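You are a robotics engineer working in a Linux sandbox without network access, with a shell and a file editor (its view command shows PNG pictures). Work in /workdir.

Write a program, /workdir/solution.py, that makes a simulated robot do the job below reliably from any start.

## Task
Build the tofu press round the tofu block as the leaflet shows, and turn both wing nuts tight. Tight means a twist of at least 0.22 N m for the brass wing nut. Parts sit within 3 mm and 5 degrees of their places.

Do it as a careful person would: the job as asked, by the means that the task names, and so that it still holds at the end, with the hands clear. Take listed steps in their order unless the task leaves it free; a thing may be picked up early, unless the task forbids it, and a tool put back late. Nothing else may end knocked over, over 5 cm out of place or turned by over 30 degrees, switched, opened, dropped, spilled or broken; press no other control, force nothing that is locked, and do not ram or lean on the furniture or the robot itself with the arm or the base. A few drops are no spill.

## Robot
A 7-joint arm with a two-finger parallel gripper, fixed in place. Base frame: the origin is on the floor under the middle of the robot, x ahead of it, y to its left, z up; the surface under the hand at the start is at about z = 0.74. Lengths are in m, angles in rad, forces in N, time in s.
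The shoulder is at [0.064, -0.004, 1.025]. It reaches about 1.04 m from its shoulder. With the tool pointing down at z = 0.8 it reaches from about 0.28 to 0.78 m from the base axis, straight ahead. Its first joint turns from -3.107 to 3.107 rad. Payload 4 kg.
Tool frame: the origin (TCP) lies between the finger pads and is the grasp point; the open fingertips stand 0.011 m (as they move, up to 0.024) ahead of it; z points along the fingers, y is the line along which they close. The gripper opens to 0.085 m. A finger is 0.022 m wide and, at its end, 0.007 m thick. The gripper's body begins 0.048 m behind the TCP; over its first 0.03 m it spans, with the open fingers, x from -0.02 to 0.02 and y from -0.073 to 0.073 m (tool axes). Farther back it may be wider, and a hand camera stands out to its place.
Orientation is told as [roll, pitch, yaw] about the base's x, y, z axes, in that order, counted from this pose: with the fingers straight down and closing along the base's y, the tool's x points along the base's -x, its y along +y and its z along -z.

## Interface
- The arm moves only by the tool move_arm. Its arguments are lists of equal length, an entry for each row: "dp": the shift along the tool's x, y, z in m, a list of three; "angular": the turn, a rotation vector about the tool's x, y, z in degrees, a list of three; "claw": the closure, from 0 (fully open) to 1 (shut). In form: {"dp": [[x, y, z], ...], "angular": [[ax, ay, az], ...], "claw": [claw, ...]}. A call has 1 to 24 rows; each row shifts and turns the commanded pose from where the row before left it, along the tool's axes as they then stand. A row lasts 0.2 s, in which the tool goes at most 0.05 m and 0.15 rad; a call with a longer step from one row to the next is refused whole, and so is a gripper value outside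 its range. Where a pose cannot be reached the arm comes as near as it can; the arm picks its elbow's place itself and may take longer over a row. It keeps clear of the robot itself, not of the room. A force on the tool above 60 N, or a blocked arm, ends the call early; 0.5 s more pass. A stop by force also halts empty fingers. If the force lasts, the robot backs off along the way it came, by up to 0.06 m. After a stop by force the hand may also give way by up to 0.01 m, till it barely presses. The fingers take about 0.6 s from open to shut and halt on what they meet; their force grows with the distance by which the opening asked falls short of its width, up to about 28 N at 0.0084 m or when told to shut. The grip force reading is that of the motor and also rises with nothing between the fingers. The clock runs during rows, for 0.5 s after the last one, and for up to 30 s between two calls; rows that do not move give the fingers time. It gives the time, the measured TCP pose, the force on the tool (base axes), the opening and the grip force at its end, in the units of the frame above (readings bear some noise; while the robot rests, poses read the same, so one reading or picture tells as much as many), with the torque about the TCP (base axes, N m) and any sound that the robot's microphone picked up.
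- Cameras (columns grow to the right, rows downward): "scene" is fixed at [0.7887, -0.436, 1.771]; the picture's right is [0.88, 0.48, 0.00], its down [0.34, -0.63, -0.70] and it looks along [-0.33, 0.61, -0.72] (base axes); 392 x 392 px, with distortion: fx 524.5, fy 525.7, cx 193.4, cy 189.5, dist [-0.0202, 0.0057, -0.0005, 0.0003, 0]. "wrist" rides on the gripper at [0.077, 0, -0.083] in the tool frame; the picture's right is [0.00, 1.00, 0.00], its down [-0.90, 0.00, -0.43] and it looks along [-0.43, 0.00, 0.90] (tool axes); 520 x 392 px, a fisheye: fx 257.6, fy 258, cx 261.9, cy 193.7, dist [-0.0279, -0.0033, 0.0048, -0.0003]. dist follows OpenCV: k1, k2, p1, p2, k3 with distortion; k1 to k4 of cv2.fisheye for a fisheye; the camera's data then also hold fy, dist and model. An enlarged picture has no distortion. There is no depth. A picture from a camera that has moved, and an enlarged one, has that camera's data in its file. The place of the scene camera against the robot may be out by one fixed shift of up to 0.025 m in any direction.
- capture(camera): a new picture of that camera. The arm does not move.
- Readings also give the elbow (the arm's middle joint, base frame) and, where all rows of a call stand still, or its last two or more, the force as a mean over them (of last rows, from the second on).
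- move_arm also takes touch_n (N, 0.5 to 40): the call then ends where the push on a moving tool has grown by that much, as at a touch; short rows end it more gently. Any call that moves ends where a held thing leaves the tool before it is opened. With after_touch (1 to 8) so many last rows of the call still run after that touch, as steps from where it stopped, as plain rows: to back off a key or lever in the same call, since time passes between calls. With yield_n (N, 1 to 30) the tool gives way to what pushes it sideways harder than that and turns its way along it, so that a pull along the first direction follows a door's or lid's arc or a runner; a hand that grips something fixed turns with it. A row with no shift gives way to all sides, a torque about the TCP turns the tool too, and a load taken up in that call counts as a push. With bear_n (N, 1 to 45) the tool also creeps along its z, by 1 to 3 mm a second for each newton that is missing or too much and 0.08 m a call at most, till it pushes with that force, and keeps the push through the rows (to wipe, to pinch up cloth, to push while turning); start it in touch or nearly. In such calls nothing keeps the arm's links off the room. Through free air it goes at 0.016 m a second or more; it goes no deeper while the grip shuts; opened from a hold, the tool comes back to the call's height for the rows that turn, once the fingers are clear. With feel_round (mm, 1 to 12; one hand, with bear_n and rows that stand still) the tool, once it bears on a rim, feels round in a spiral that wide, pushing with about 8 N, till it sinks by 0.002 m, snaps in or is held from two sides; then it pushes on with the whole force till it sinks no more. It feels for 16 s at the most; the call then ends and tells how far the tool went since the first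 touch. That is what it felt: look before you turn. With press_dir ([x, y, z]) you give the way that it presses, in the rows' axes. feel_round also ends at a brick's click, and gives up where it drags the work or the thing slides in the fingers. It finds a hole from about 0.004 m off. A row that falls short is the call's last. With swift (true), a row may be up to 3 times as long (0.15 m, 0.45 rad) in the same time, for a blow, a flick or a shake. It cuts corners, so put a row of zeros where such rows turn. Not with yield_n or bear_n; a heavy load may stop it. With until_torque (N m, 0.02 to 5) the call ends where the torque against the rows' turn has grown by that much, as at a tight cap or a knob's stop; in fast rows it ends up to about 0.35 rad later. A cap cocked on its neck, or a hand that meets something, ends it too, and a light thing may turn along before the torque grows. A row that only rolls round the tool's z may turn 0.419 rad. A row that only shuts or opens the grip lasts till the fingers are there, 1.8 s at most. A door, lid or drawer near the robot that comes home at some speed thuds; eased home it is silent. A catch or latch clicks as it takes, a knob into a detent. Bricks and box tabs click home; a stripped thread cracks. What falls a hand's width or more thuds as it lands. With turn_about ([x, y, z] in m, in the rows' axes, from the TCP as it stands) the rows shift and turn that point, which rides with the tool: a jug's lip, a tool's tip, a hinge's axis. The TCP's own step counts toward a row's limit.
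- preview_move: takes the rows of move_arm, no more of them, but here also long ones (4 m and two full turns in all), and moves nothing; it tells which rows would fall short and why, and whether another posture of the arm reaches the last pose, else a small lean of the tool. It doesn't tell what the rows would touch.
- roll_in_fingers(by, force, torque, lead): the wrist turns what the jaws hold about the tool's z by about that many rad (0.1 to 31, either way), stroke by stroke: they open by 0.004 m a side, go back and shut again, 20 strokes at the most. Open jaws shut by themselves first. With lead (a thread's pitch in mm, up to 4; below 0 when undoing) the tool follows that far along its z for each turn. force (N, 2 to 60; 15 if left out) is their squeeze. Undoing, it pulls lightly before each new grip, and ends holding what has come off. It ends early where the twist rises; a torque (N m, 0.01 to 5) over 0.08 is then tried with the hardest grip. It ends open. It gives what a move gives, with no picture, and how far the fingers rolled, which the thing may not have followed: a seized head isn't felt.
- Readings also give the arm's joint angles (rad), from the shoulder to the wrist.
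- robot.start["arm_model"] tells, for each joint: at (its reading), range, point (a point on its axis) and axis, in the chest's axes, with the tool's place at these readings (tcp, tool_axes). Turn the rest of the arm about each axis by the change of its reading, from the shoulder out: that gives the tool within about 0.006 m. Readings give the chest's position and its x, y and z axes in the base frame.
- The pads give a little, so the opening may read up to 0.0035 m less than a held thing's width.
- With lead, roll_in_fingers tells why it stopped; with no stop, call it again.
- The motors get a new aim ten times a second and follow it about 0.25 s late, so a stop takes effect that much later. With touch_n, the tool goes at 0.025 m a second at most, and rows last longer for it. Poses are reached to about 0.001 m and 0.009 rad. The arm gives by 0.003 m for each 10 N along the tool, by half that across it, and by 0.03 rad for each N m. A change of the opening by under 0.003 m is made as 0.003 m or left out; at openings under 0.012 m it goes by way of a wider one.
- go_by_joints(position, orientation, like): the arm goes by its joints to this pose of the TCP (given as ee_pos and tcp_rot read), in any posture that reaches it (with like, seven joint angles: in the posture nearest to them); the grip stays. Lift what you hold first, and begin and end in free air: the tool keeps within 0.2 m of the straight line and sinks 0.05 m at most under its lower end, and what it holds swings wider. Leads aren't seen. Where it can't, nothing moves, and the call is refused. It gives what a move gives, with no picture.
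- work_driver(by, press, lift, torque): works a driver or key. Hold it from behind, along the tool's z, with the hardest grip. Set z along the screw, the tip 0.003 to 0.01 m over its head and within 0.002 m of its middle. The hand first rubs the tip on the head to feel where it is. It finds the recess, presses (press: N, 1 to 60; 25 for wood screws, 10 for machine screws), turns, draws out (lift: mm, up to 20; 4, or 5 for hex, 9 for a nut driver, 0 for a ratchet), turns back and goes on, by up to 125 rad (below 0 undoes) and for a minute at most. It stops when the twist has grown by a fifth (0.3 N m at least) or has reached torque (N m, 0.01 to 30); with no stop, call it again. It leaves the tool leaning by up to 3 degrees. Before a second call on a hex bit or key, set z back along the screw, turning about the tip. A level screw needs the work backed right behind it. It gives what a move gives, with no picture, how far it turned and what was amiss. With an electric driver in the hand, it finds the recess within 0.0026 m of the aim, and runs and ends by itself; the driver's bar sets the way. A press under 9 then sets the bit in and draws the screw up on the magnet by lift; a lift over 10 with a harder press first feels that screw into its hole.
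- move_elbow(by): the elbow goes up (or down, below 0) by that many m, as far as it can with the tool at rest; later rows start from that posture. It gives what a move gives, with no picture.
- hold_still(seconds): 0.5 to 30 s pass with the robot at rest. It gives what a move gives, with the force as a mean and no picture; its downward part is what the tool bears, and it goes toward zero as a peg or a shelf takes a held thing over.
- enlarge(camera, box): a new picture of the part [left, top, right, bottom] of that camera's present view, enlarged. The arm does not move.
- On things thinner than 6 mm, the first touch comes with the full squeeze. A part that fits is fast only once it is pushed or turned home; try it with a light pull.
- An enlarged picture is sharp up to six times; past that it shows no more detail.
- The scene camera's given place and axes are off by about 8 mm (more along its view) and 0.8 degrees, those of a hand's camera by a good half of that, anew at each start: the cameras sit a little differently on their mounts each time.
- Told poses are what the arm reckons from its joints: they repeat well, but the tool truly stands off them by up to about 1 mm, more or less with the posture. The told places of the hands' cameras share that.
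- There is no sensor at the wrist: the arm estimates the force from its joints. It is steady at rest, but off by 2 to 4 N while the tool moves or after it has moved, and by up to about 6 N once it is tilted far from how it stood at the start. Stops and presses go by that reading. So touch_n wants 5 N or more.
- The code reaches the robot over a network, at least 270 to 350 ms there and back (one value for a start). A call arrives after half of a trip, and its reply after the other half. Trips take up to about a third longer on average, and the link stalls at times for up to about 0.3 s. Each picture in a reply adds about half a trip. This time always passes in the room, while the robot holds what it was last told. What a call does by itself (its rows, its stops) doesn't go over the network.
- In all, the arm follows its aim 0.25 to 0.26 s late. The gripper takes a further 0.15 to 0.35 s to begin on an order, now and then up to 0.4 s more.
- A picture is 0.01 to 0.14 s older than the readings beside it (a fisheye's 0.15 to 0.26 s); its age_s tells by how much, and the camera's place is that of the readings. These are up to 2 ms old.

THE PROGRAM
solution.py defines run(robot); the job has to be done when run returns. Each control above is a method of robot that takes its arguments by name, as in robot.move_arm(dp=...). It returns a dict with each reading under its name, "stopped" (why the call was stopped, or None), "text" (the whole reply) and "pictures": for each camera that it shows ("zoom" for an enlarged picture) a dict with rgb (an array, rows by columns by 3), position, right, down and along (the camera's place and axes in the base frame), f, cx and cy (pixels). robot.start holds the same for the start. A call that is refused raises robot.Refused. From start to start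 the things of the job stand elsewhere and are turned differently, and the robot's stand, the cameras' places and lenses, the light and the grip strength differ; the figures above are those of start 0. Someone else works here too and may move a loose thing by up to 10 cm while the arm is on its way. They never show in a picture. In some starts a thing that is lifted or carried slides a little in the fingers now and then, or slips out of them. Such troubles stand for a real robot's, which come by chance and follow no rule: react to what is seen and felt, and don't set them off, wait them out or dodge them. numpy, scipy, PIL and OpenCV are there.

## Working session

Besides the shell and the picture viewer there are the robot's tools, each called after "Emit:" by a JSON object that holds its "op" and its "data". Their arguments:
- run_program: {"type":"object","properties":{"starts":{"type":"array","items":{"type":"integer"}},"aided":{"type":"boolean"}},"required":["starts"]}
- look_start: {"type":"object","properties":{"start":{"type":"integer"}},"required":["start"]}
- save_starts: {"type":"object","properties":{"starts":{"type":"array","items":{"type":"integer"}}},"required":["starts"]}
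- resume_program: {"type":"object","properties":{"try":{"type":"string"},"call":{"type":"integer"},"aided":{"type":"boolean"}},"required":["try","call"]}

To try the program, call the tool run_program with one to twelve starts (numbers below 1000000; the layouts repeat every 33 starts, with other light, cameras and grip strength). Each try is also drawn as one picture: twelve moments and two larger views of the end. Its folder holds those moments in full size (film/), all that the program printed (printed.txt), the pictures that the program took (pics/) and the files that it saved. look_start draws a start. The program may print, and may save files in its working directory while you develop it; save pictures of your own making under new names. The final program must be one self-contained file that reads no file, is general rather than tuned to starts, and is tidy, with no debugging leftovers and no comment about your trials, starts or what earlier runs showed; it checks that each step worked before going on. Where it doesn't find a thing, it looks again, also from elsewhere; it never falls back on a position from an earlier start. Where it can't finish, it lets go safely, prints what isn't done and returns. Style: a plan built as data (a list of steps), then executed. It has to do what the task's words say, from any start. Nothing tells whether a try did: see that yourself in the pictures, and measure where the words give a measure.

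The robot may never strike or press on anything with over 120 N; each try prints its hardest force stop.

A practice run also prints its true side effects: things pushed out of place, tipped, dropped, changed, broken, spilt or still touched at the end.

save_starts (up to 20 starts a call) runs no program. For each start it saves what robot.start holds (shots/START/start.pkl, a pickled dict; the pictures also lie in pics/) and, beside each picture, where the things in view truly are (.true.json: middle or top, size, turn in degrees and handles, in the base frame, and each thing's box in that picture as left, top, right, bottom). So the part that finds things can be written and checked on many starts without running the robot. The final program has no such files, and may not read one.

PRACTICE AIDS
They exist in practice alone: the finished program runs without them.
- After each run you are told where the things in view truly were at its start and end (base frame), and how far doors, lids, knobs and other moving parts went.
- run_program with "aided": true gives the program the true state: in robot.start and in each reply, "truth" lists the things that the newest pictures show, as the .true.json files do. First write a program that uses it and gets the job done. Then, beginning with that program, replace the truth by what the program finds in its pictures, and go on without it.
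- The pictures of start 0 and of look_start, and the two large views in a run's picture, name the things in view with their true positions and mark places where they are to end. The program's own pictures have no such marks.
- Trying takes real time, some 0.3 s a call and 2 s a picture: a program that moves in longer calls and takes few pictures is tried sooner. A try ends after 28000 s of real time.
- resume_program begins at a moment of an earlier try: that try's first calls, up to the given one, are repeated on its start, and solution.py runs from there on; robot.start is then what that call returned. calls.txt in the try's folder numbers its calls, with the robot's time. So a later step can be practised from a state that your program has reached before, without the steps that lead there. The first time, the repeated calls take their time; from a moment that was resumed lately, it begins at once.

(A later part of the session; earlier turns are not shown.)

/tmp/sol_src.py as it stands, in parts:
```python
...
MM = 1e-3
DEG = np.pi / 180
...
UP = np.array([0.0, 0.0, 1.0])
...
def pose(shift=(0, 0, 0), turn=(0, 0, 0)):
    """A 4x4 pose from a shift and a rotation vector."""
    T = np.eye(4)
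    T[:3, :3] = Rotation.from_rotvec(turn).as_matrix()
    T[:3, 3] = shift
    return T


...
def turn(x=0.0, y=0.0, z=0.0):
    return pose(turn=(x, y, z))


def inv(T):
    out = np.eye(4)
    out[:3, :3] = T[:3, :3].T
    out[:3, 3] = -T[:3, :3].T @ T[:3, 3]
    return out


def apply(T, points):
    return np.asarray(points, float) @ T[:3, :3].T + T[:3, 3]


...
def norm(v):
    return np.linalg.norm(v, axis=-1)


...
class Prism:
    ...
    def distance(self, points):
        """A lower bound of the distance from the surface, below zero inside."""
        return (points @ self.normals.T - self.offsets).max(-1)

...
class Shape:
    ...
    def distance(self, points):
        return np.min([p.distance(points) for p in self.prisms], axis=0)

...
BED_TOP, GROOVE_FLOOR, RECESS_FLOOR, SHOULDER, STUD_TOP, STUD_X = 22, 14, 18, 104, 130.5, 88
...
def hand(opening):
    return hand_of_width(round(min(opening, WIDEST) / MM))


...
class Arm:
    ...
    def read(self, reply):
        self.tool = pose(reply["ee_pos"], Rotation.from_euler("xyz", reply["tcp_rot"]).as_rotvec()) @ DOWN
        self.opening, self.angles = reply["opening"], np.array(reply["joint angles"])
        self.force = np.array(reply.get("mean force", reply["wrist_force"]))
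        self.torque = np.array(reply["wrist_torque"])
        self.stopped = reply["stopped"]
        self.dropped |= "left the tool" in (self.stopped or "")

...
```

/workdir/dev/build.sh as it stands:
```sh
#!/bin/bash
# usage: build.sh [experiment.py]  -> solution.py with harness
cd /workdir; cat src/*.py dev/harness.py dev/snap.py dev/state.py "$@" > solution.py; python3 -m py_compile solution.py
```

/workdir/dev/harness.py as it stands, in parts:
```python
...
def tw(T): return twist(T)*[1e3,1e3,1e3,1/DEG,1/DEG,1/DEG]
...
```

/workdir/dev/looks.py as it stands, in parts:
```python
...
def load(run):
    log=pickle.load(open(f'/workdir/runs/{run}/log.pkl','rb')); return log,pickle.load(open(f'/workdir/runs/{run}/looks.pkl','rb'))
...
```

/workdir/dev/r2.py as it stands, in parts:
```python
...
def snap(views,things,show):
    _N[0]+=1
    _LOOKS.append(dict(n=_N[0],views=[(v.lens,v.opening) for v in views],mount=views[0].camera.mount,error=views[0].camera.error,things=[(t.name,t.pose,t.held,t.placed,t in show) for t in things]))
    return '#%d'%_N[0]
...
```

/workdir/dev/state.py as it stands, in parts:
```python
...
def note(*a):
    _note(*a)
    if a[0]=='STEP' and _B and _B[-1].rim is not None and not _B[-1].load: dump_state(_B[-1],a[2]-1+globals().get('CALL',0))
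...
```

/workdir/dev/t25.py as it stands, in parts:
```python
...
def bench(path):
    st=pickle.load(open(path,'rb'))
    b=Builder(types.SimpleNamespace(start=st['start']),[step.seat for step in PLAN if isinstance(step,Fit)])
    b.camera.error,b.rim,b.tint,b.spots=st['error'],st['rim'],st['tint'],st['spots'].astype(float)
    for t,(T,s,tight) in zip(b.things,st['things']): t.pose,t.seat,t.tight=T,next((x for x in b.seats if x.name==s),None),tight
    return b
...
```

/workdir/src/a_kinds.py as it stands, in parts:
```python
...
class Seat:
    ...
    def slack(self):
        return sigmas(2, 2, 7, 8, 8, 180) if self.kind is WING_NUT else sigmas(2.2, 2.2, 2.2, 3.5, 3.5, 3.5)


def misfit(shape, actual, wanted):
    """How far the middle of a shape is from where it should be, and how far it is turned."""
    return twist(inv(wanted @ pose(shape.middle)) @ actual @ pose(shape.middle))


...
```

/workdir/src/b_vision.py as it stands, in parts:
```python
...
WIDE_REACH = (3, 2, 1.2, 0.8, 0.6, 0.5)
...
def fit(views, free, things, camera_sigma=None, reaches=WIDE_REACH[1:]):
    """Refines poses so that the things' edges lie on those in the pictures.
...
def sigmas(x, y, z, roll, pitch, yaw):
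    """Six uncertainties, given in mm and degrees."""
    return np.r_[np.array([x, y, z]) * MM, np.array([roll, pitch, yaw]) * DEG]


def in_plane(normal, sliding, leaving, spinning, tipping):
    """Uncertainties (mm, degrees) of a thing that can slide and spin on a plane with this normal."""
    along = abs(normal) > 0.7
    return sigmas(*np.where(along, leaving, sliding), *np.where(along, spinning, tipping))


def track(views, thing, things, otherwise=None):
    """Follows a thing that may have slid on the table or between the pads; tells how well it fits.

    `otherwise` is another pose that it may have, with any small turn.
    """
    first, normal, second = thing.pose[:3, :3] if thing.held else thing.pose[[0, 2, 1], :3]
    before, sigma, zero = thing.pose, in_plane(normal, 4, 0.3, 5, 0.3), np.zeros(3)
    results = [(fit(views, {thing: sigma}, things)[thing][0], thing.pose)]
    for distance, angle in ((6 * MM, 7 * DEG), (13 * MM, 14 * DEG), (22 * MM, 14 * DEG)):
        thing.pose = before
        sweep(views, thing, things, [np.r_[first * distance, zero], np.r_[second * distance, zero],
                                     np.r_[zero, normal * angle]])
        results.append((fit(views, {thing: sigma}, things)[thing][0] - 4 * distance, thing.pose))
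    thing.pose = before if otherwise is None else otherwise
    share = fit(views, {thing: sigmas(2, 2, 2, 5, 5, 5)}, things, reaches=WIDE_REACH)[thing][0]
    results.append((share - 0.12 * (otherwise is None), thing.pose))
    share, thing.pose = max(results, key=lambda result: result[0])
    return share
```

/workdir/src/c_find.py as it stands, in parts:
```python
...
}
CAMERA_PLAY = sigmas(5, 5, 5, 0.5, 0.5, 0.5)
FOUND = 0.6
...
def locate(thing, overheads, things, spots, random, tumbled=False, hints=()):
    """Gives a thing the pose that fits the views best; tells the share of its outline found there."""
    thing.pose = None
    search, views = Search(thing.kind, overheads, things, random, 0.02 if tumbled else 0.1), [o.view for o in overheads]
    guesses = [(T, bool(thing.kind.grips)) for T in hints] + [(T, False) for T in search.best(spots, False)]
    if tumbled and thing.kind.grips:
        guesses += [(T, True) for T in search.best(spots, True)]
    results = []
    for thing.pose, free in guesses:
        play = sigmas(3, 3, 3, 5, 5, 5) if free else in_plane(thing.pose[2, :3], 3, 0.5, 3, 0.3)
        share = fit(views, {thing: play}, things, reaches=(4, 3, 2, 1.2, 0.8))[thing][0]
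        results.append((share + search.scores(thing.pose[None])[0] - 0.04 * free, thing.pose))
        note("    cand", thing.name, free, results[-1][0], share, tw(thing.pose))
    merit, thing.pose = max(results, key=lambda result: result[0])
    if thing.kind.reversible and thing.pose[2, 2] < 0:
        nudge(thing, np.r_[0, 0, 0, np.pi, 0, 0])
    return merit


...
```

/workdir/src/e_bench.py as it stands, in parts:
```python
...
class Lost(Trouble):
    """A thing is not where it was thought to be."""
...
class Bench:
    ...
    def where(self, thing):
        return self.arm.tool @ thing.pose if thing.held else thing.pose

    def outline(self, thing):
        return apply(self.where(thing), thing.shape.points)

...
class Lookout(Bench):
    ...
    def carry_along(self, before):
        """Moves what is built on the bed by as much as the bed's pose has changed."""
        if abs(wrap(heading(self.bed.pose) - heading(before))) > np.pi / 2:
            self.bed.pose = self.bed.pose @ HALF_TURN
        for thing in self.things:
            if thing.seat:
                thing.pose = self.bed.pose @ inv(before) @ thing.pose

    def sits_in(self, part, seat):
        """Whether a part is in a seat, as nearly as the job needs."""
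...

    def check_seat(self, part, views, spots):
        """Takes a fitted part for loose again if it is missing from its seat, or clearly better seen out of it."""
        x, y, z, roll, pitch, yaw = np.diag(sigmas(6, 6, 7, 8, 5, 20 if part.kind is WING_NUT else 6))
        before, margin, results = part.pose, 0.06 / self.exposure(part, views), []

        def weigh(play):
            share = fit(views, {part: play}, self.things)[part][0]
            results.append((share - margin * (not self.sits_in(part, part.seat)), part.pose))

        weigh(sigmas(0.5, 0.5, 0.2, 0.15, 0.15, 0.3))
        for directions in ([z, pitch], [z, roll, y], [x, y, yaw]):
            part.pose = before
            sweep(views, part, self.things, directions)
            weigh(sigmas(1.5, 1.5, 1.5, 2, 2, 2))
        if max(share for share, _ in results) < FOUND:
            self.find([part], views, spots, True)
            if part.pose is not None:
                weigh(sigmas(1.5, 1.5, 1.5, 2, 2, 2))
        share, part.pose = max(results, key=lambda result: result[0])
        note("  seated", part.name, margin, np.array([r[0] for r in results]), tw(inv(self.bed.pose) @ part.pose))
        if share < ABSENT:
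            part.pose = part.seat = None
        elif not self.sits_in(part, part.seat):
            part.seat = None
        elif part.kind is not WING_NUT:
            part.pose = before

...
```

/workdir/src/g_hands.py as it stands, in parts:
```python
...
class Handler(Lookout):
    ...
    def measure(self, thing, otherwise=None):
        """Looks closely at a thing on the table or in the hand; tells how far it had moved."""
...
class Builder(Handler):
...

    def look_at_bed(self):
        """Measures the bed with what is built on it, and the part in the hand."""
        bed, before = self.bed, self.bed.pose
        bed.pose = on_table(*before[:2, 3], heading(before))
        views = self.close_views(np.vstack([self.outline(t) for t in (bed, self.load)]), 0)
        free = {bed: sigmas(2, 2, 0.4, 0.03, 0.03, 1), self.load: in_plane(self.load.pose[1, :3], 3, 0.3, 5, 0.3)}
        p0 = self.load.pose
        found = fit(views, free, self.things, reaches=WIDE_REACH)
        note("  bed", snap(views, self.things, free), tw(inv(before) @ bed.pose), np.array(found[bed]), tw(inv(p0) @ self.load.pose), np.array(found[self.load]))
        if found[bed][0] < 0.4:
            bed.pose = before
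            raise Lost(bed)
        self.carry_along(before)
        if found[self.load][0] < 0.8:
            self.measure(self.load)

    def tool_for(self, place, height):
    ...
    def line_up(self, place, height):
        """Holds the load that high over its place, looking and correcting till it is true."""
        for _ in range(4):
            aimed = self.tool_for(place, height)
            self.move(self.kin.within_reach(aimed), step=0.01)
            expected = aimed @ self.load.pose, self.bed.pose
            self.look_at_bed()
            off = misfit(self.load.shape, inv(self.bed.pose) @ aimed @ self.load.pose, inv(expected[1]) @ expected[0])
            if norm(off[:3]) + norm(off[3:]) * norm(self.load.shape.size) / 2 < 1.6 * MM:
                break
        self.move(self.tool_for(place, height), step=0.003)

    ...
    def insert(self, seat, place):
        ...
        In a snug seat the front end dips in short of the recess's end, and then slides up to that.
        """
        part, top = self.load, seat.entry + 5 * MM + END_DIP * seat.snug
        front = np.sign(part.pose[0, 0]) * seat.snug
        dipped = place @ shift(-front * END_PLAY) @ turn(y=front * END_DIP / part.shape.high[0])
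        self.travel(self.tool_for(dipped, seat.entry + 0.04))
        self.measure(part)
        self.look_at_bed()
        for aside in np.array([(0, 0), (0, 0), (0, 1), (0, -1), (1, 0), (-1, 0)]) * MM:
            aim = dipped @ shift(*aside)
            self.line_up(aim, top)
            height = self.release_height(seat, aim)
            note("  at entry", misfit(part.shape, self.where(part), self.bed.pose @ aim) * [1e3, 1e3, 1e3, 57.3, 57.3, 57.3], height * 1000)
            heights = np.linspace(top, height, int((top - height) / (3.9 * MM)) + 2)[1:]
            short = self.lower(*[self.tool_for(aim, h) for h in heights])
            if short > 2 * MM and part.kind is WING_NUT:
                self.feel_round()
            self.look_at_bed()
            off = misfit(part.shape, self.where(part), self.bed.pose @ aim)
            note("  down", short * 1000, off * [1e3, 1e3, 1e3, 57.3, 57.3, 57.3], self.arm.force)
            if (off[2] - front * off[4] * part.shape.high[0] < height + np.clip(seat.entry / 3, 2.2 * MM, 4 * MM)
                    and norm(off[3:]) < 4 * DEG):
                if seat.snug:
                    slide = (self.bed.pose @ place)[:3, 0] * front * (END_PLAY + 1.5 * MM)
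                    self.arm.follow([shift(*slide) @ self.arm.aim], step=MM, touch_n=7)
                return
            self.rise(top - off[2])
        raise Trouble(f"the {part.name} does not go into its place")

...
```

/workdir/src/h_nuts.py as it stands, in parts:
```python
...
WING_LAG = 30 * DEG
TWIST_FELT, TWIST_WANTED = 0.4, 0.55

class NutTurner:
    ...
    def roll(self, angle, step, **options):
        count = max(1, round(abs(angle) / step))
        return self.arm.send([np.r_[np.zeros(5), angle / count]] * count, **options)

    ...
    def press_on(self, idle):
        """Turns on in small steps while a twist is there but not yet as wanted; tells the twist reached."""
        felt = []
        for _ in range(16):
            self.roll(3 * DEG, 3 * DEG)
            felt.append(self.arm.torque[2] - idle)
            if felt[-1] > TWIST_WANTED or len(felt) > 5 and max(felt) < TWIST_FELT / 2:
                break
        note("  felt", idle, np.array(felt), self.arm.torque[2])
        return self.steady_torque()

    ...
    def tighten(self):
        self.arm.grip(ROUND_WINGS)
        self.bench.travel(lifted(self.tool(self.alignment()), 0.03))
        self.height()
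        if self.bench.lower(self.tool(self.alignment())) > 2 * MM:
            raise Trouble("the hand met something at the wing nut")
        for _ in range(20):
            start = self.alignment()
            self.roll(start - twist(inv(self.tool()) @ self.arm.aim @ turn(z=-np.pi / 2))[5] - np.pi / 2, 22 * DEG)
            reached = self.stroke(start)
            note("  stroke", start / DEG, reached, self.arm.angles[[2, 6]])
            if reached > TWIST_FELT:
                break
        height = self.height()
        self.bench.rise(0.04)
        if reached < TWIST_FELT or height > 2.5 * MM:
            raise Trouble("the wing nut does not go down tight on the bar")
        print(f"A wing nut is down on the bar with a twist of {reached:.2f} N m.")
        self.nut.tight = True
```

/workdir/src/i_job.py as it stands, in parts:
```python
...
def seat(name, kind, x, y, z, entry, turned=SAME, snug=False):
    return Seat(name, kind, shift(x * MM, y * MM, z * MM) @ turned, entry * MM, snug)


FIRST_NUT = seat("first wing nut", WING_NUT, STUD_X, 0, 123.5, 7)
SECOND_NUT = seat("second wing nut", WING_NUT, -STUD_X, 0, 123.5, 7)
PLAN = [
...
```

```bash
cd /workdir && cat > dev/ed.py <<'EOF'
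def sub(f,a,b):
    f='/workdir/src/'+f; s=open(f).read(); assert s.count(a)==1,(f,a,s.count(a)); open(f,'w').write(s.replace(a,b))
EOF
cd dev && python3 - <<'EOF'
from ed import sub
sub('b_vision.py','''def track(views, thing, things, otherwise=None):
    """Follows a thing that may have slid on the table or between the pads; tells how well it fits.

    `otherwise` is another pose that it may have, with any small turn.
    """''','''def track(views, thing, things, otherwise=None, inertia=0.0):
    """Follows a thing that may have slid on the table or between the pads; tells how well it fits.

    `otherwise` is another pose that it may have; `inertia` is a bonus for its having stayed put.
    """''')
sub('b_vision.py','''    results = [(fit(views, {thing: sigma}, things)[thing][0], thing.pose)]
''','''    results = []
    for play, bonus in ((np.minimum(sigma, sigmas(*[0.12] * 6)), inertia), (sigma, 0)):
        thing.pose = before
        results.append((fit(views, {thing: play}, things)[thing][0] + bonus, thing.pose))
''')
sub('g_hands.py','''    def look_at_bed(self):
        """Measures the bed with what is built on it, and the part in the hand."""
        bed, before = self.bed, self.bed.pose
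''','''    def look_at_bed(self, inertia=0.0):
        """Measures the bed with what is built on it, and the part in the hand."""
        bed, before, held = self.bed, self.bed.pose, self.load.pose
''')
sub('g_hands.py','''        free = {bed: sigmas(2, 2, 0.4, 0.03, 0.03, 1), self.load: in_plane(self.load.pose[1, :3], 3, 0.3, 5, 0.3)}
        p0 = self.load.pose
        found = fit(views, free, self.things, reaches=WIDE_REACH)
        note("  bed", snap(views, self.things, free), tw(inv(before) @ bed.pose), np.array(found[bed]), tw(inv(p0) @ self.load.pose), np.array(found[self.load]))
        if found[bed][0] < 0.4:
            bed.pose = before
            raise Lost(bed)
        self.carry_along(before)
        if found[self.load][0] < 0.8:
            self.measure(self.load)
''','''        found = fit(views, {bed: sigmas(2, 2, 0.4, 0.03, 0.03, 1)}, self.things, reaches=WIDE_REACH)[bed][0]
        if found < 0.4:
            note("  bed", snap(views, self.things, [bed]), found)
            bed.pose = before
            raise Lost(bed)
        self.carry_along(before)
        share = track(views, self.load, self.things, inertia=inertia)
        note("  bed", snap(views, self.things, [bed, self.load]), tw(inv(before) @ bed.pose), found, tw(inv(held) @ self.load.pose), share)
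        if share < 0.75:
            self.load.pose = held
            self.measure(self.load)
''')
sub('g_hands.py','''        for aside in np.array([(0, 0), (0, 0), (0, 1), (0, -1), (1, 0), (-1, 0)]) * MM:
''','''        for attempt, aside in enumerate(np.array([(0, 0), (0, 0), (0, 1), (0, -1), (1, 0), (-1, 0)]) * MM):
''')
sub('g_hands.py','''            self.look_at_bed()
            off = misfit(part.shape, self.where(part), self.bed.pose @ aim)
''','''            self.look_at_bed(inertia=0.12)
            off = misfit(part.shape, self.where(part), self.bed.pose @ aim)
            leeway = np.clip(seat.entry / 3, 2.2 * MM, 4 * MM) + 0.4 * MM * attempt * (short < MM)
''')
sub('g_hands.py','''            if (off[2] - front * off[4] * part.shape.high[0] < height + np.clip(seat.entry / 3, 2.2 * MM, 4 * MM)
                    and norm(off[3:]) < 4 * DEG):
''','''            if off[2] - front * off[4] * part.shape.high[0] < height + leeway and norm(off[3:]) < 4 * DEG:
''')
sub('e_bench.py','''    def check_seat(self, part, views, spots):''','''    def locked(self, part):
        """Whether a fitted part is held in its seat by another one that lies over it."""
        raised = self.outline(part) + 6 * MM * UP
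        return any(other.shape.distance(apply(inv(other.pose), raised)).min() < -1.5 * MM
                   for other in self.things if other.seat and other is not part)

    def check_seat(self, part, views, spots):''')
sub('e_bench.py','''            if thing.seat:
                self.check_seat(thing, views, near)
''','''            if thing.seat:
                if not self.locked(thing):
                    self.check_seat(thing, views, near)
''')
sub('i_job.py','STUD_X, 0, 123.5, 7)\nSECOND','STUD_X, 0, 124.5, 6)\nSECOND')
sub('i_job.py','-STUD_X, 0, 123.5, 7)','-STUD_X, 0, 124.5, 6)')
sub('a_kinds.py','sigmas(2, 2, 7, 8, 8, 180)','sigmas(2, 2, 8, 8, 8, 180)')
sub('c_find.py','CAMERA_PLAY = sigmas(5, 5, 5, 0.5, 0.5, 0.5)','CAMERA_PLAY = sigmas(4, 4, 8, 0.5, 0.5, 0.5)')
sub('h_nuts.py','TWIST_FELT, TWIST_WANTED = 0.4, 0.55','TWIST_ENOUGH, TWIST_FELT, TWIST_WANTED = 0.33, 0.4, 0.55')
sub('h_nuts.py','''        for _ in range(16):
            self.roll(3 * DEG, 3 * DEG)
            felt.append(self.arm.torque[2] - idle)
            if felt[-1] > TWIST_WANTED or len(felt) > 5 and''','''        for _ in range(20):
            self.roll(2 * DEG, 2 * DEG)
            felt.append(self.arm.torque[2] - idle)
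            if felt[-1] > TWIST_WANTED or len(felt) > 7 and''')
sub('h_nuts.py','if reached > TWIST_FELT:','if reached > TWIST_ENOUGH:')
sub('h_nuts.py','if reached < TWIST_FELT or','if reached < TWIST_ENOUGH or')
EOF
cat > t31.py <<'EOF'
from t25 import *
for f in sorted(glob.glob('/workdir/runs/035_start9/st/*.pkl'),key=lambda f:int(f.split('/')[-1][:-4])):
    b=bench(f); print(f[-8:],[(t.name,b.locked(t)) for t in b.things if t.seat])
EOF
python3 t31.py | sed 's/ board//g'; cd ..; cat > dev/sum.sh <<'EOF'
#!/bin/bash
# short digest of a run's notes
grep -E "${2:-STEP|TROUBLE|lower stopped|  down|feel| move |shove|REFUSED|survey|Trace|Error|found}" /workdir/runs/$1/note.txt | sed -e 's/stopped in row \([0-9]*\): the force[^[]*/r\1 /' | awk '{ if ($1=="move") print " move",$2,$3,$4,$5; else if ($1=="feel") print " feel",$2,$3,$4; else print }' | cut -c1-${3:-130}
EOF
chmod +x dev/sum.sh; dev/build.sh
```

```text
t/53.pkl []
/196.pkl []
/263.pkl [('drain', False)]
/296.pkl [('drain', False)]
/350.pkl [('tofu', False), ('drain', True)]
/403.pkl [('tofu', False), ('drain', True), ('long', False)]
/460.pkl [('tofu', False), ('drain', True), ('long', False), ('long', False)]
/513.pkl [('tofu', False), ('drain', True), ('long', True), ('long', True), ('short', False)]
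/569.pkl [('tofu', False), ('drain', True), ('long', True), ('long', True), ('short', False), ('short', False)]
/627.pkl [('tofu', True), ('drain', True), ('lid', False), ('long', True), ('long', True), ('short', True), ('short', True)]
/684.pkl [('tofu', True), ('drain', True), ('cross bar', False), ('lid', True), ('long', True), ('long', True), ('short', True), ('short', True)]
/757.pkl [('tofu', True), ('drain', True), ('cross bar', False), ('lid', True), ('long', True), ('long', True), ('short', True), ('short', True), ('wing nut', False)]
/842.pkl [('tofu', True), ('drain', True), ('cross bar', True), ('lid', True), ('long', True), ('long', True), ('short', True), ('short', True), ('wing nut', False)]
/933.pkl [('tofu', True), ('drain', True), ('cross bar', True), ('lid', True), ('long', True), ('long', True), ('short', True), ('short', True), ('wing nut', False), ('wing nut', False)]
1035.pkl [('tofu', True), ('drain', True), ('cross bar', True), ('lid', True), ('long', True), ('long', True), ('short', True), ('short', True), ('wing nut', False), ('wing nut', False)]
```

Emit:
{"op": "run_program", "data": {"starts": [5,11,12,13,14,15], "aided": true}}

```text
start 5: the program ran to its end; ended at 2235 s after 1028 calls; force stops 0; side effects: none; picture: runs/036_start5/film.png
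truly, at the start (base frame, m): steel press bed middle [0.434, 0.546, 0.805], turned 58.0 degrees; slatted drain board middle [0.523, 0.339, 0.747], turned -114.0 degrees; firm tofu block middle [0.477, 0.199, 0.765], turned -41.0 degrees; long side board middle [0.153, 0.576, 0.78], turned -37.0 degrees; long side board middle [0.183, 0.616, 0.78], turned -37.0 degrees; short end board middle [0.093, 0.496, 0.776], turned -37.0 degrees; short end board middle [0.123, 0.536, 0.776], turned -37.0 degrees; press lid middle [0.7, 0.155, 0.755], turned 35.0 degrees; dark cross bar middle [0.694, 0.438, 0.747], turned -32.0 degrees; brass wing nut middle [0.253, 0.448, 0.749], turned 138.0 degrees; brass wing nut middle [0.307, 0.613, 0.749], turned -13.0 degrees; blue tofu dish middle [0.477, 0.199, 0.745], turned -38.0 degrees
truly, at the end (base frame, m): steel press bed middle [0.434, 0.546, 0.805], turned 58.0 degrees; long side board middle [0.465, 0.527, 0.788], turned -122.0 degrees; long side board middle [0.404, 0.565, 0.788], turned -122.0 degrees; short end board middle [0.406, 0.5, 0.792], turned -32.0 degrees; short end board middle [0.464, 0.592, 0.792], turned -32.0 degrees; press lid middle [0.435, 0.547, 0.828], turned 58.0 degrees; dark cross bar middle [0.435, 0.547, 0.851], turned 58.0 degrees; brass wing nut middle [0.387, 0.471, 0.87], turned 129.0 degrees; brass wing nut middle [0.481, 0.62, 0.877], turned 148.0 degrees; board rack middle [0.138, 0.556, 0.749], turned -37.0 degrees
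While fitting the tofu: the tofu slipped out of the fingers.
While fitting the first long board: the long board slipped out of the fingers.
While fitting the first long board: the long board slipped out of the fingers.
A wing nut is down on the bar with a twist of 0.44 N m.
While tightening the second wing nut: there is no room to turn the wing nut.
While tightening the second wing nut: there is no room to turn the wing nut.
While tightening the second wing nut: there is no room to turn the wing nut.
While tightening the second wing nut: there is no room to turn the wing nut.
While tightening the second wing nut: there is no room to turn the wing nut.
While tightening the second wing nut: there is no room to turn the wing nut.
While tightening the second wing nut: there is no room to turn the wing nut.
While tightening the second wing nut: there is no room to turn the wing nut.
Not done: tightening the second wing nut; checking the finished press.

start 11: the program ran to its end; ended at 2111 s after 998 calls; force stops 0; side effects: none; picture: runs/036_start11/film.png
truly, at the start (base frame, m): steel press bed middle [0.328, 0.453, 0.805], turned -135.0 degrees; slatted drain board middle [0.613, 0.094, 0.747], turned 56.0 degrees; firm tofu block middle [0.475, 0.286, 0.765], turned -56.0 degrees; long side board middle [0.252, 0.607, 0.78], turned -43.0 degrees; long side board middle [0.286, 0.643, 0.78], turned -43.0 degrees; short end board middle [0.184, 0.533, 0.776], turned -43.0 degrees; short end board middle [0.218, 0.57, 0.776], turned -43.0 degrees; press lid middle [0.795, 0.385, 0.755], turned -142.0 degrees; dark cross bar middle [0.58, 0.371, 0.747], turned 117.0 degrees; brass wing nut middle [0.101, 0.496, 0.749], turned 48.0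 degrees; brass wing nut middle [0.055, 0.562, 0.749], turned 94.0 degrees
truly, at the end (base frame, m): steel press bed middle [0.328, 0.453, 0.805], turned -135.0 degrees; long side board middle [0.354, 0.427, 0.788], turned -135.0 degrees; long side board middle [0.302, 0.478, 0.788], turned -135.0 degrees; short end board middle [0.29, 0.415, 0.792], turned -45.0 degrees; short end board middle [0.366, 0.49, 0.792], turned -45.0 degrees; press lid middle [0.327, 0.452, 0.828], turned -135.0 degrees; dark cross bar middle [0.327, 0.452, 0.851], turned 45.0 degrees; brass wing nut middle [0.39, 0.515, 0.87], turned -68.0 degrees; brass wing nut middle [0.266, 0.39, 0.87], turned 142.0 degrees; board rack middle [0.235, 0.588, 0.749], turned -43.0 degrees; blue tofu dish middle [0.475, 0.286, 0.745], turned -53.0 degrees; leaflet middle [0.598, 0.672, 0.873], turned -47.0 degrees
While fitting the drain board: the drain board slipped out of the fingers.
While fitting the drain board: the drain board sits badly in the fingers.
While fitting the tofu: the tofu slipped out of the fingers.
While fitting the second long board: the long board slipped out of the fingers.
A wing nut is down on the bar with a twist of 0.42 N m.
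A wing nut is down on the bar with a twist of 0.45 N m.
The press is built and both wing nuts are tight.

start 12: the program ran to its end; ended at 2357 s after 1053 calls; force stops 0; side effects: none; picture: runs/036_start12/film.png
truly, at the start (base frame, m): steel press bed middle [0.562, 0.083, 0.805], turned -32.0 degrees; slatted drain board middle [0.533, -0.181, 0.747], turned -171.0 degrees; firm tofu block middle [0.359, -0.248, 0.765], turned -88.0 degrees; long side board middle [0.499, 0.323, 0.78], turned -97.0 degrees; long side board middle [0.549, 0.317, 0.78], turned -97.0 degrees; short end board middle [0.4, 0.335, 0.776], turned -97.0 degrees; short end board middle [0.449, 0.329, 0.776], turned -97.0 degrees; press lid middle [0.582, -0.341, 0.755], turned 101.0 degrees; dark cross bar middle [0.677, -0.227, 0.747], turned -82.0 degrees; brass wing nut middle [0.31, 0.275, 0.749], turned -174.0 degrees; brass wing nut middle [0.337, 0.493, 0.749], turned -104.0 degrees
truly, at the end (base frame, m): steel press bed middle [0.562, 0.083, 0.805], turned -32.0 degrees; long side board middle [0.543, 0.052, 0.788], turned 148.0 degrees; long side board middle [0.581, 0.113, 0.788], turned 148.0 degrees; short end board middle [0.516, 0.111, 0.792], turned -122.0 degrees; short end board middle [0.609, 0.054, 0.792], turned -122.0 degrees; press lid middle [0.562, 0.082, 0.828], turned 149.0 degrees; dark cross bar middle [0.562, 0.082, 0.851], turned -31.0 degrees; brass wing nut middle [0.637, 0.037, 0.87], turned 58.0 degrees; brass wing nut middle [0.487, 0.129, 0.87], turned 90.0 degrees; board rack middle [0.474, 0.326, 0.749], turned -97.0 degrees; leaflet middle [0.823, 0.115, 0.873], turned -98.0 degrees
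While fitting the tofu: the tofu slipped out of the fingers.
While fitting the tofu: the tofu is not between the fingers.
While fitting the first short board: the short board slipped out of the fingers.
While fitting the first wing nut: the wing nut slipped out of the fingers.
While fitting the first wing nut: the wing nut slipped out of the fingers.
While fitting the first wing nut: the wing nut is not where it was.
A wing nut is down on the bar with a twist of 0.60 N m.
A wing nut is down on the bar with a twist of 0.58 N m.
The press is built and both wing nuts are tight.

start 13: the program ran to its end; ended at 2098 s after 1020 calls; force stops 0; side effects: none; picture: runs/036_start13/film.png
truly, at the start (base frame, m): steel press bed middle [0.597, 0.102, 0.805], turned -51.0 degrees; slatted drain board middle [0.342, 0.079, 0.747], turned -131.0 degrees; firm tofu block middle [0.409, -0.127, 0.765], turned -82.0 degrees; long side board middle [0.627, 0.396, 0.78], turned -76.0 degrees; long side board middle [0.676, 0.408, 0.78], turned -76.0 degrees; short end board middle [0.53, 0.372, 0.776], turned -76.0 degrees; short end board middle [0.579, 0.384, 0.776], turned -76.0 degrees; press lid middle [0.669, -0.232, 0.755], turned 106.0 degrees; dark cross bar middle [0.548, -0.203, 0.747], turned -71.0 degrees; brass wing nut middle [0.378, 0.237, 0.749], turned -53.0 degrees; brass wing nut middle [0.407, 0.523, 0.749], turned -103.0 degrees
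truly, at the end (base frame, m): steel press bed middle [0.597, 0.101, 0.805], turned -51.0 degrees; slatted drain board middle [0.598, 0.101, 0.765], turned -51.0 degrees; firm tofu block middle [0.597, 0.101, 0.792], turned -50.0 degrees; long side board middle [0.569, 0.079, 0.788], turned 129.0 degrees; long side board middle [0.625, 0.124, 0.788], turned -51.0 degrees; short end board middle [0.563, 0.144, 0.792], turned -141.0 degrees; short end board middle [0.63, 0.06, 0.792], turned -141.0 degrees; press lid middle [0.597, 0.102, 0.828], turned 129.0 degrees; dark cross bar middle [0.597, 0.102, 0.851], turned -51.0 degrees; brass wing nut middle [0.652, 0.033, 0.87], turned -108.0 degrees; brass wing nut middle [0.542, 0.17, 0.87], turned 73.0 degrees; leaflet middle [0.856, 0.128, 0.873], turned -91.0 degrees; board rack middle [0.605, 0.39, 0.749], turned -76.0 degrees; blue tofu dish middle [0.409, -0.127, 0.745], turned -79.0 degrees
While fitting the drain board: the drain board sits badly in the fingers.
The long board does not sit right yet.
A wing nut is down on the bar with a twist of 0.49 N m.
While fitting the second wing nut: the wing nut slipped out of the fingers.
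A wing nut is down on the bar with a twist of 0.69 N m.
The press is built and both wing nuts are tight.

start 14: the program ran to its end; ended at 1782 s after 855 calls; force stops 0; side effects: none; picture: runs/036_start14/film.png
truly, at the start (base frame, m): steel press bed middle [0.393, 0.127, 0.805], turned 9.0 degrees; slatted drain board middle [0.596, -0.302, 0.747], turned 119.0 degrees; firm tofu block middle [0.363, -0.083, 0.765], turned -95.0 degrees; long side board middle [0.5, 0.374, 0.78], turned -66.0 degrees; long side board middle [0.546, 0.395, 0.78], turned -66.0 degrees; short end board middle [0.409, 0.333, 0.776], turned -66.0 degrees; short end board middle [0.455, 0.353, 0.776], turned -66.0 degrees; press lid middle [0.303, -0.245, 0.755], turned -152.0 degrees; dark cross bar middle [0.575, 0.081, 0.747], turned 111.0 degrees; brass wing nut middle [0.658, 0.388, 0.749], turned -126.0 degrees; brass wing nut middle [0.296, 0.346, 0.749], turned 115.0 degrees; board rack middle [0.478, 0.364, 0.749], turned -66.0 degrees
truly, at the end (base frame, m): steel press bed middle [0.393, 0.127, 0.805], turned 9.0 degrees; long side board middle [0.388, 0.162, 0.788], turned -171.0 degrees; long side board middle [0.399, 0.091, 0.788], turned -171.0 degrees; short end board middle [0.447, 0.136, 0.792], turned -81.0 degrees; short end board middle [0.34, 0.118, 0.792], turned -81.0 degrees; press lid middle [0.393, 0.128, 0.828], turned -171.0 degrees; dark cross bar middle [0.392, 0.128, 0.851], turned -171.0 degrees; brass wing nut middle [0.48, 0.14, 0.87], turned 64.0 degrees; brass wing nut middle [0.306, 0.113, 0.87], turned -79.0 degrees; board rack middle [0.477, 0.364, 0.749], turned -66.0 degrees; blue tofu dish middle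 [0.363, -0.083, 0.745], turned -92.0 degrees
While fitting the lid: the lid is not where it was.
A wing nut is down on the bar with a twist of 0.66 N m.
A wing nut is down on the bar with a twist of 0.41 N m.
The press is built and both wing nuts are tight.

start 15: the program ran to its end; ended at 2203 s after 1101 calls; force stops 0; side effects: none; picture: runs/036_start15/film.png
truly, at the start (base frame, m): steel press bed middle [0.337, 0.305, 0.805], turned 171.0 degrees; slatted drain board middle [0.522, 0.448, 0.747], turned -165.0 degrees; firm tofu block middle [0.502, 0.144, 0.765], turned -42.0 degrees; long side board middle [0.335, 0.666, 0.78], turned -47.0 degrees; long side board middle [0.371, 0.701, 0.78], turned -47.0 degrees; short end board middle [0.262, 0.598, 0.776], turned -47.0 degrees; short end board middle [0.298, 0.632, 0.776], turned -47.0 degrees; press lid middle [0.706, 0.068, 0.755], turned -46.0 degrees; dark cross bar middle [0.732, 0.253, 0.747], turned -16.0 degrees; brass wing nut middle [0.261, 0.46, 0.749], turned -153.0 degrees; brass wing nut middle [0.104, 0.503, 0.749], turned 16.0 degrees; blue tofu dish middle [0.502, 0.144, 0.745], turned -39.0 degrees
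truly, at the end (base frame, m): steel press bed middle [0.337, 0.305, 0.805], turned 171.0 degrees; long side board middle [0.343, 0.34, 0.788], turned -9.0 degrees; long side board middle [0.332, 0.269, 0.788], turned 171.0 degrees; short end board middle [0.391, 0.296, 0.792], turned -98.0 degrees; short end board middle [0.285, 0.313, 0.792], turned 82.0 degrees; press lid middle [0.337, 0.304, 0.828], turned -9.0 degrees; dark cross bar middle [0.337, 0.305, 0.851], turned -9.0 degrees; brass wing nut middle [0.25, 0.318, 0.87], turned 118.0 degrees; brass wing nut middle [0.424, 0.292, 0.87], turned -67.0 degrees; blue tofu dish middle [0.502, 0.144, 0.745], turned -39.0 degrees
While fitting the drain board: the drain board sits badly in the fingers.
While fitting the second long board: the long board slipped out of the fingers.
While fitting the lid: the lid slipped out of the fingers.
A wing nut is down on the bar with a twist of 0.56 N m.
A wing nut is down on the bar with a twist of 0.34 N m.
The press is built and both wing nuts are tight.
```

```bash
cd /workdir && for s in 11 13 15; do echo == $s; grep -B9 "sits badly" runs/036_start$s/note.txt | grep -v posture | cut -c1-190; done; echo; grep -A14 "STEP fitting the lid" runs/036_start14/note.txt | grep -v -E "posture|cand|confirm" | cut -c1-160 | head -20; echo; grep -B3 -A12 "STEP fitting the first long" runs/036_start13/note.txt | grep -v -E "posture|cand|confirm" | cut -c1-160|head -0; grep -E "seated long|STEP.*long|down" runs/036_start13/note.txt | head -20 | cut -c1-160; for s in 5 11 12 13 14 15; do echo == $s; grep -E "felt|steady" runs/036_start$s/note.txt | cut -c1-120; done
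```

```text
== 11
 move drain board True 0.13 9.0 [614.11, 125.35, 740.71, -0.06, 0.05, -137.35] [326.66, 451.15, 758.34, -0.23, -0.16, -134.86] [-12.69, 0.0, 24.81, -0.0, -165.0, -0.0]
  measure #5 drain board 0.84 [-0.17, 0.5, -0.21, -0.02, 0.26, 0.05]
  grip drain board 51.6 None [1.68, -1.77, 1.24]
  measure #6 drain board 0.95 [0.19, 0.56, -2.15, 0.02, -0.23, -0.16]
  measure #7 drain board 0.76 [-3.75, -0.31, 2.09, 0.03, 7.08, 0.07]
  bed #8 [-0.38, 0.55, -0.3, -0.05, 0.2, -0.0] 0.92 [-0.17, -0.3, 0.03, 0.08, -0.05, 0.24] 0.83
  bed #9 [-0.26, -0.03, -0.34, 0.0, 0.01, 0.01] 0.84 [1.16, 0.2, -2.41, -0.05, -1.82, -0.08] 0.8
  bed #10 [0.49, -0.19, -0.06, 0.0, -0.0, -0.02] 0.8 [-0.03, 0.12, -0.01, -0.02, -0.15, -0.07] 0.76
TROUBLE the drain board sits badly in the fingers 122
== 13
 move drain board True 1.73 9.0 [340.45, 78.63, 740.31, 0.03, -0.2, 49.1] [595.76, 102.4, 757.36, 0.26, -0.05, 129.12] [-12.69, 0.0, 24.81, -0.0, -165.0, -0.0]
  measure #2 drain board 1.0 [0.09, 0.28, 0.01, -0.01, -0.02, 0.06]
  grip drain board 51.7 None [-2.79, 2.47, 1.06]
  measure #3 drain board 0.89 [0.18, 0.57, -0.79, 0.16, 0.04, -0.1]
  measure #4 drain board 0.89 [-0.8, 0.18, -1.81, 0.01, 4.36, 0.16]
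  bed #5 [-0.06, 0.52, -0.05, -0.05, 0.2, -0.05] 0.97 [0.02, -0.06, 0.03, 0.01, 0.0, 0.01] 0.93
  bed #6 [-0.08, -0.02, -0.14, -0.0, 0.0, 0.06] 0.94 [-0.72, 0.11, 1.05, -0.05, 0.67, -0.1] 0.91
  bed #7 [0.09, 0.02, 0.1, 0.0, -0.0, -0.01] 0.96 [-0.03, 0.04, -0.04, -0.01, -0.01, -0.03] 0.9
TROUBLE the drain board sits badly in the fingers 81
== 15
STEP fitting the drain board 59
 move drain board True 0.44 9.0 [520.83, 446.99, 740.42, 0.05, -0.07, 14.53] [336.74, 304.47, 758.25, -0.02, 0.11, -8.51] [12.69, -0.0, 24.81, 178.46, -0.0, 23.49]
  measure #2 drain board 0.98 [1.02, 0.17, -0.07, 0.01, -0.07, 0.01]
  grip drain board 51.5 None [-0.39, 2.34, 0.42]
  measure #3 drain board 0.97 [-0.23, 0.05, -1.42, 0.1, 0.19, 0.1]
  measure #4 drain board 0.94 [2.69, 0.05, -2.38, -0.02, -7.03, 0.01]
  bed #5 [0.51, -0.1, 0.02, 0.03, -0.08, -0.04] 0.98 [0.03, 0.03, -0.01, -0.01, 0.01, -0.02] 0.92
  bed #6 [0.22, -0.02, -0.11, -0.01, -0.02, 0.07] 0.92 [0.51, -0.11, 0.78, 0.08, -0.61, -0.2] 0.92
TROUBLE the drain board sits badly in the fingers 82

STEP fitting the lid 336
 move lid True 0.1 9.0 [301.74, -244.24, 739.62, -0.07, 0.04, -151.78] [392.27, 127.29, 813.24, 0.12, 0.06, -171.14] [-0.0, 0.0, 35.98, 0.0, 180.0, 0.0]
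  measure #45 lid 0.17 [0.99, 6.21, 0.0, 0.0, -0.0, -0.7]
TROUBLE the lid is not where it was 341
--
STEP fitting the lid 368
 move lid True 0.13 9.0 [277.0, -288.44, 739.83, 0.18, -0.67, -152.42] [392.27, 127.29, 813.24, 0.12, 0.06, -171.14] [-0.0, 0.0, 35.98, 0.0, 180.0, 0.0]
  measure #47 lid 0.86 [-0.13, 0.38, 0.24, -0.24, 0.05, -0.11]
  grip lid 21.8 None [-0.49, -0.98, 0.01]
  measure #48 lid 0.99 [-0.59, 0.51, 0.45, -0.2, 0.83, 0.06]
  measure #49 lid 0.99 [0.0, -0.0, -0.02, -0.07, -0.03, 0.05]
  bed #50 [0.04, -0.8, -0.34, -0.03, 0.09, 0.01] 0.89 [0.01, 0.01, -0.01, -0.03, -0.03, 0.01] 0.99
  bed #51 [0.21, 0.04, 0.03, 0.0, -0.0, -0.01] 0.8 [-0.0, 0.01, -0.02, -0.0, -0.0, -0.01] 0.93
  at entry [0.14, -0.19, 14.24, -0.18, -0.21, -0.06] 0.7
  bed #52 [-0.09, -0.33, 0.18, -0.0, -0.0, 0.02] 0.83 [-0.05, 0.02, -0.01, 0.04, 0.02, -0.04] 1.07
  down 0.0 [0.04, -0.42, 1.05, -0.15, 0.04, -0.12] [-0.53, 0.02, 1.21]

  down 0.0 [-0.08, 0.09, 3.32, -0.1, 0.04, 0.07] [-0.74, 2.06, -1.31]
  down 0.0 [0.53, -0.37, 0.57, -0.23, -0.06, -0.02] [-1.0, 1.98, -1.85]
STEP fitting the first long board 237
  down 0.0 [-0.78, -0.38, 7.72, -0.05, 0.14, 0.13] [0.63, 1.03, -0.75]
  seated long board 0.08 [0.89, 0.91, 0.91, 0.91] [-0.16, 37.04, 13.9, -0.31, -1.52, 179.89]
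STEP fitting the second long board 284
  down 0.0 [0.14, -0.44, 8.46, 0.1, 0.31, 0.11] [-0.95, 2.14, 4.08]
  seated long board 0.08 [0.83, 0.89, 0.88, 0.89] [-0.08, 37.56, 14.38, 0.5, 2.25, -179.98]
  seated long board 0.09 [0.29, 0.24, 0.76, 0.77] [-0.73, -37.28, 21.77, -5.13, -0.13, -0.01]
STEP fitting the second long board 331
  down 0.0 [0.87, 0.0, 7.35, 0.11, -0.12, -0.05] [-1.53, 3.18, -1.45]
  seated long board 0.08 [0.89, 0.88, 0.88, 0.89] [-0.32, 35.9, 13.75, 0.22, 0.16, -179.99]
  seated long board 0.09 [0.79, 0.8, 0.8, 0.8] [-0.2, -36.0, 13.43, 0.05, -0.11, -0.1]
  down 0.0 [-0.34, 1.07, 11.8, 0.13, 0.15, 0.33] [-1.45, 2.01, -0.75]
  down 0.0 [-0.58, -0.12, 7.68, -0.0, 0.04, 0.16] [-0.77, 2.07, -2.12]
  down 0.0 [-0.1, 0.15, 1.08, -0.16, 0.22, -0.14] [-0.36, 3.15, 0.29]
  down 0.0 [-0.28, 0.19, 0.33, 0.06, 0.28, -0.21] [-0.72, 1.85, -0.98]
  down 5.6 [-0.93, -0.46, 0.59, -0.42, -0.01, -0.21] [-0.49, 3.02, 4.02]
  down 0.0 [0.86, 1.04, 0.39, 0.07, -0.04, 0.14] [2.38, 0.95, -0.78]
== 5
  felt 0.01 [0.59] 0.6
  steady [0.47, 0.45, 0.6, 0.22, 0.16]
  steady [-0.07, -0.07, -0.06, -0.05, -0.07]
== 11
  felt 0.17 [0.32, 0.49, 0.65] 0.82
  steady [0.56, 0.45, 0.4, 0.38, 0.37]
  steady [0.01, 0.01, 0.01, 0.01, 0.01]
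  felt 0.04 [0.09, 0.18, 0.46, 0.15, 0.07, 0.21, 0.85] 0.89
  steady [0.52, 0.51, 0.84, 0.83, 0.13]
  steady [0.12, 0.12, 0.11, 0.12, 0.12]
== 12
  felt -0.17 [0.12, 0.14, 0.61] 0.44
  steady [0.01, 0.0, 0.01, 0.0, 0.0]
  steady [-0.01, 0.0, -0.01, 0.0, 0.01]
  felt -0.13 [-0.06, 0.58] 0.45
  steady [0.31, 0.74, 0.61, 0.73, -0.01]
  steady [-0.13, -0.12, -0.13, -0.13, -0.13]
  felt -0.15 [0.05, 0.57] 0.42
  steady [-0.19, -0.18, -0.18, -0.18, -0.18]
  steady [-0.17, -0.18, -0.18, -0.17, -0.18]
  felt -0.13 [0.0, 0.9] 0.77
  steady [0.49, 0.4, 0.37, 0.35, 0.39]
  steady [-0.19, -0.18, -0.18, -0.18, -0.18]
== 13
  felt -0.19 [0.04, 0.0, 0.08, 0.09, -0.03, -0.07, -0.02, 0.02] -0.17
  steady [-0.18, -0.18, -0.16, -0.16, -0.17]
  steady [-0.16, -0.16, -0.16, -0.15, -0.15]
  felt 0.11 [-0.15, -0.09, 0.06, 0.41, 0.68] 0.79
  steady [0.55, 0.47, 0.41, 0.45, 0.46]
  steady [-0.03, -0.02, -0.01, -0.02, -0.03]
  felt -0.15 [0.16, 0.1, 0.12, 0.13, 0.13, 0.1, 0.13, 0.11] -0.04
  steady [-0.05, -0.05, -0.04, -0.03, -0.04]
  steady [-0.08, -0.07, -0.07, -0.07, -0.06]
  felt 0.03 [0.16, -0.18, 0.27, -0.04, 0.23, 0.57] 0.6
  steady [0.64, 1.09, 1.01, 0.91, 0.14]
  steady [0.07, 0.06, 0.09, 0.07, 0.07]
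== 14
  felt 0.17 [0.13, -0.04, 0.52, -0.02, 0.13, 0.61] 0.78
  steady [0.09, 0.08, 0.09, 0.07, 0.09]
  steady [-0.05, -0.05, -0.04, -0.04, -0.04]
  felt 0.06 [0.02, 0.07, 1.07] 1.13
  steady [1.0, 0.6, 0.08, 1.0, 0.98]
  steady [0.07, 0.06, 0.08, 0.07, 0.06]
  felt -0.14 [0.23, 0.21, 0.21, 0.31, 0.18, 0.32, 0.25, 0.34, 0.24, 0.29, 0.27, 0.15, 0.1, 0.34, 0.28, 0.24, 0.25, 0.28,
  steady [0.12, 0.12, 0.13, 0.12, 0.14]
  steady [0.21, 0.23, 0.21, 0.21, 0.2]
  felt 0.19 [-0.05, 0.38, -0.16, 0.06, 0.42, 0.82] 1.01
  steady [0.65, 0.59, 0.55, 0.6, 0.06]
  steady [0.08, 0.06, 0.08, 0.07, 0.09]
== 15
  felt -0.41 [0.14, 0.05, 0.41, 0.17, 0.24, 0.22, 0.28, 0.43, 0.16, 0.17, 0.09, 0.27, 0.17, 0.34, 0.35, 0.25, 0.51, 0.28
  steady [-0.21, -0.2, -0.2, -0.23, -0.23]
  steady [-0.24, -0.24, -0.24, -0.26, -0.25]
  felt -0.31 [0.16, 0.01, 0.27, 0.2, 0.74] 0.43
  steady [0.47, -0.21, -0.24, -0.22, -0.21]
  steady [-0.23, -0.24, -0.22, -0.24, -0.22]
  felt 0.0 [0.83] 0.83
  steady [0.54, 0.39, 0.38, 0.35, 0.75]
  steady [-0.1, -0.07, -0.07, -0.08, -0.07]
  felt -0.37 [0.16, 0.22, 0.28, 0.2, 0.27, 0.31, 0.17, 0.34, 0.4, 0.29, 0.3, 0.24, 0.25, 0.15, 0.16, 0.17, 0.23, 0.28, 0
  steady [-0.15, -0.16, -0.13, -0.1, -0.14]
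  steady [-0.23, -0.24, -0.22, -0.24, -0.22]
  felt -0.39 [0.38, 0.37, 0.12, 0.24, 0.24, 0.03, 0.36, 0.1, 0.15, 0.41, 0.29, 0.39, 0.33, 0.27, 0.32, 0.34, 0.22, 0.22,
  steady [-0.05, -0.06, -0.04, -0.06, -0.04]
  steady [-0.21, -0.22, -0.19, -0.19, -0.19]
  felt -0.41 [0.45, 0.27, 0.23, 0.12, 0.15, 0.23, 0.35, 0.36, 0.17, 0.33, 0.17, 0.16, 0.06, 0.17, 0.2, 0.14, 0.23, 0.28,
  steady [-0.21, -0.21, -0.19, -0.2, -0.21]
  steady [-0.2, -0.21, -0.23, -0.2, -0.22]
  felt -0.13 [-0.11, 0.04, 0.45, 0.74] 0.61
  steady [0.44, 0.35, 0.34, 0.3, 0.22]
  steady [-0.01, 0.01, -0.02, -0.01, -0.01]
```

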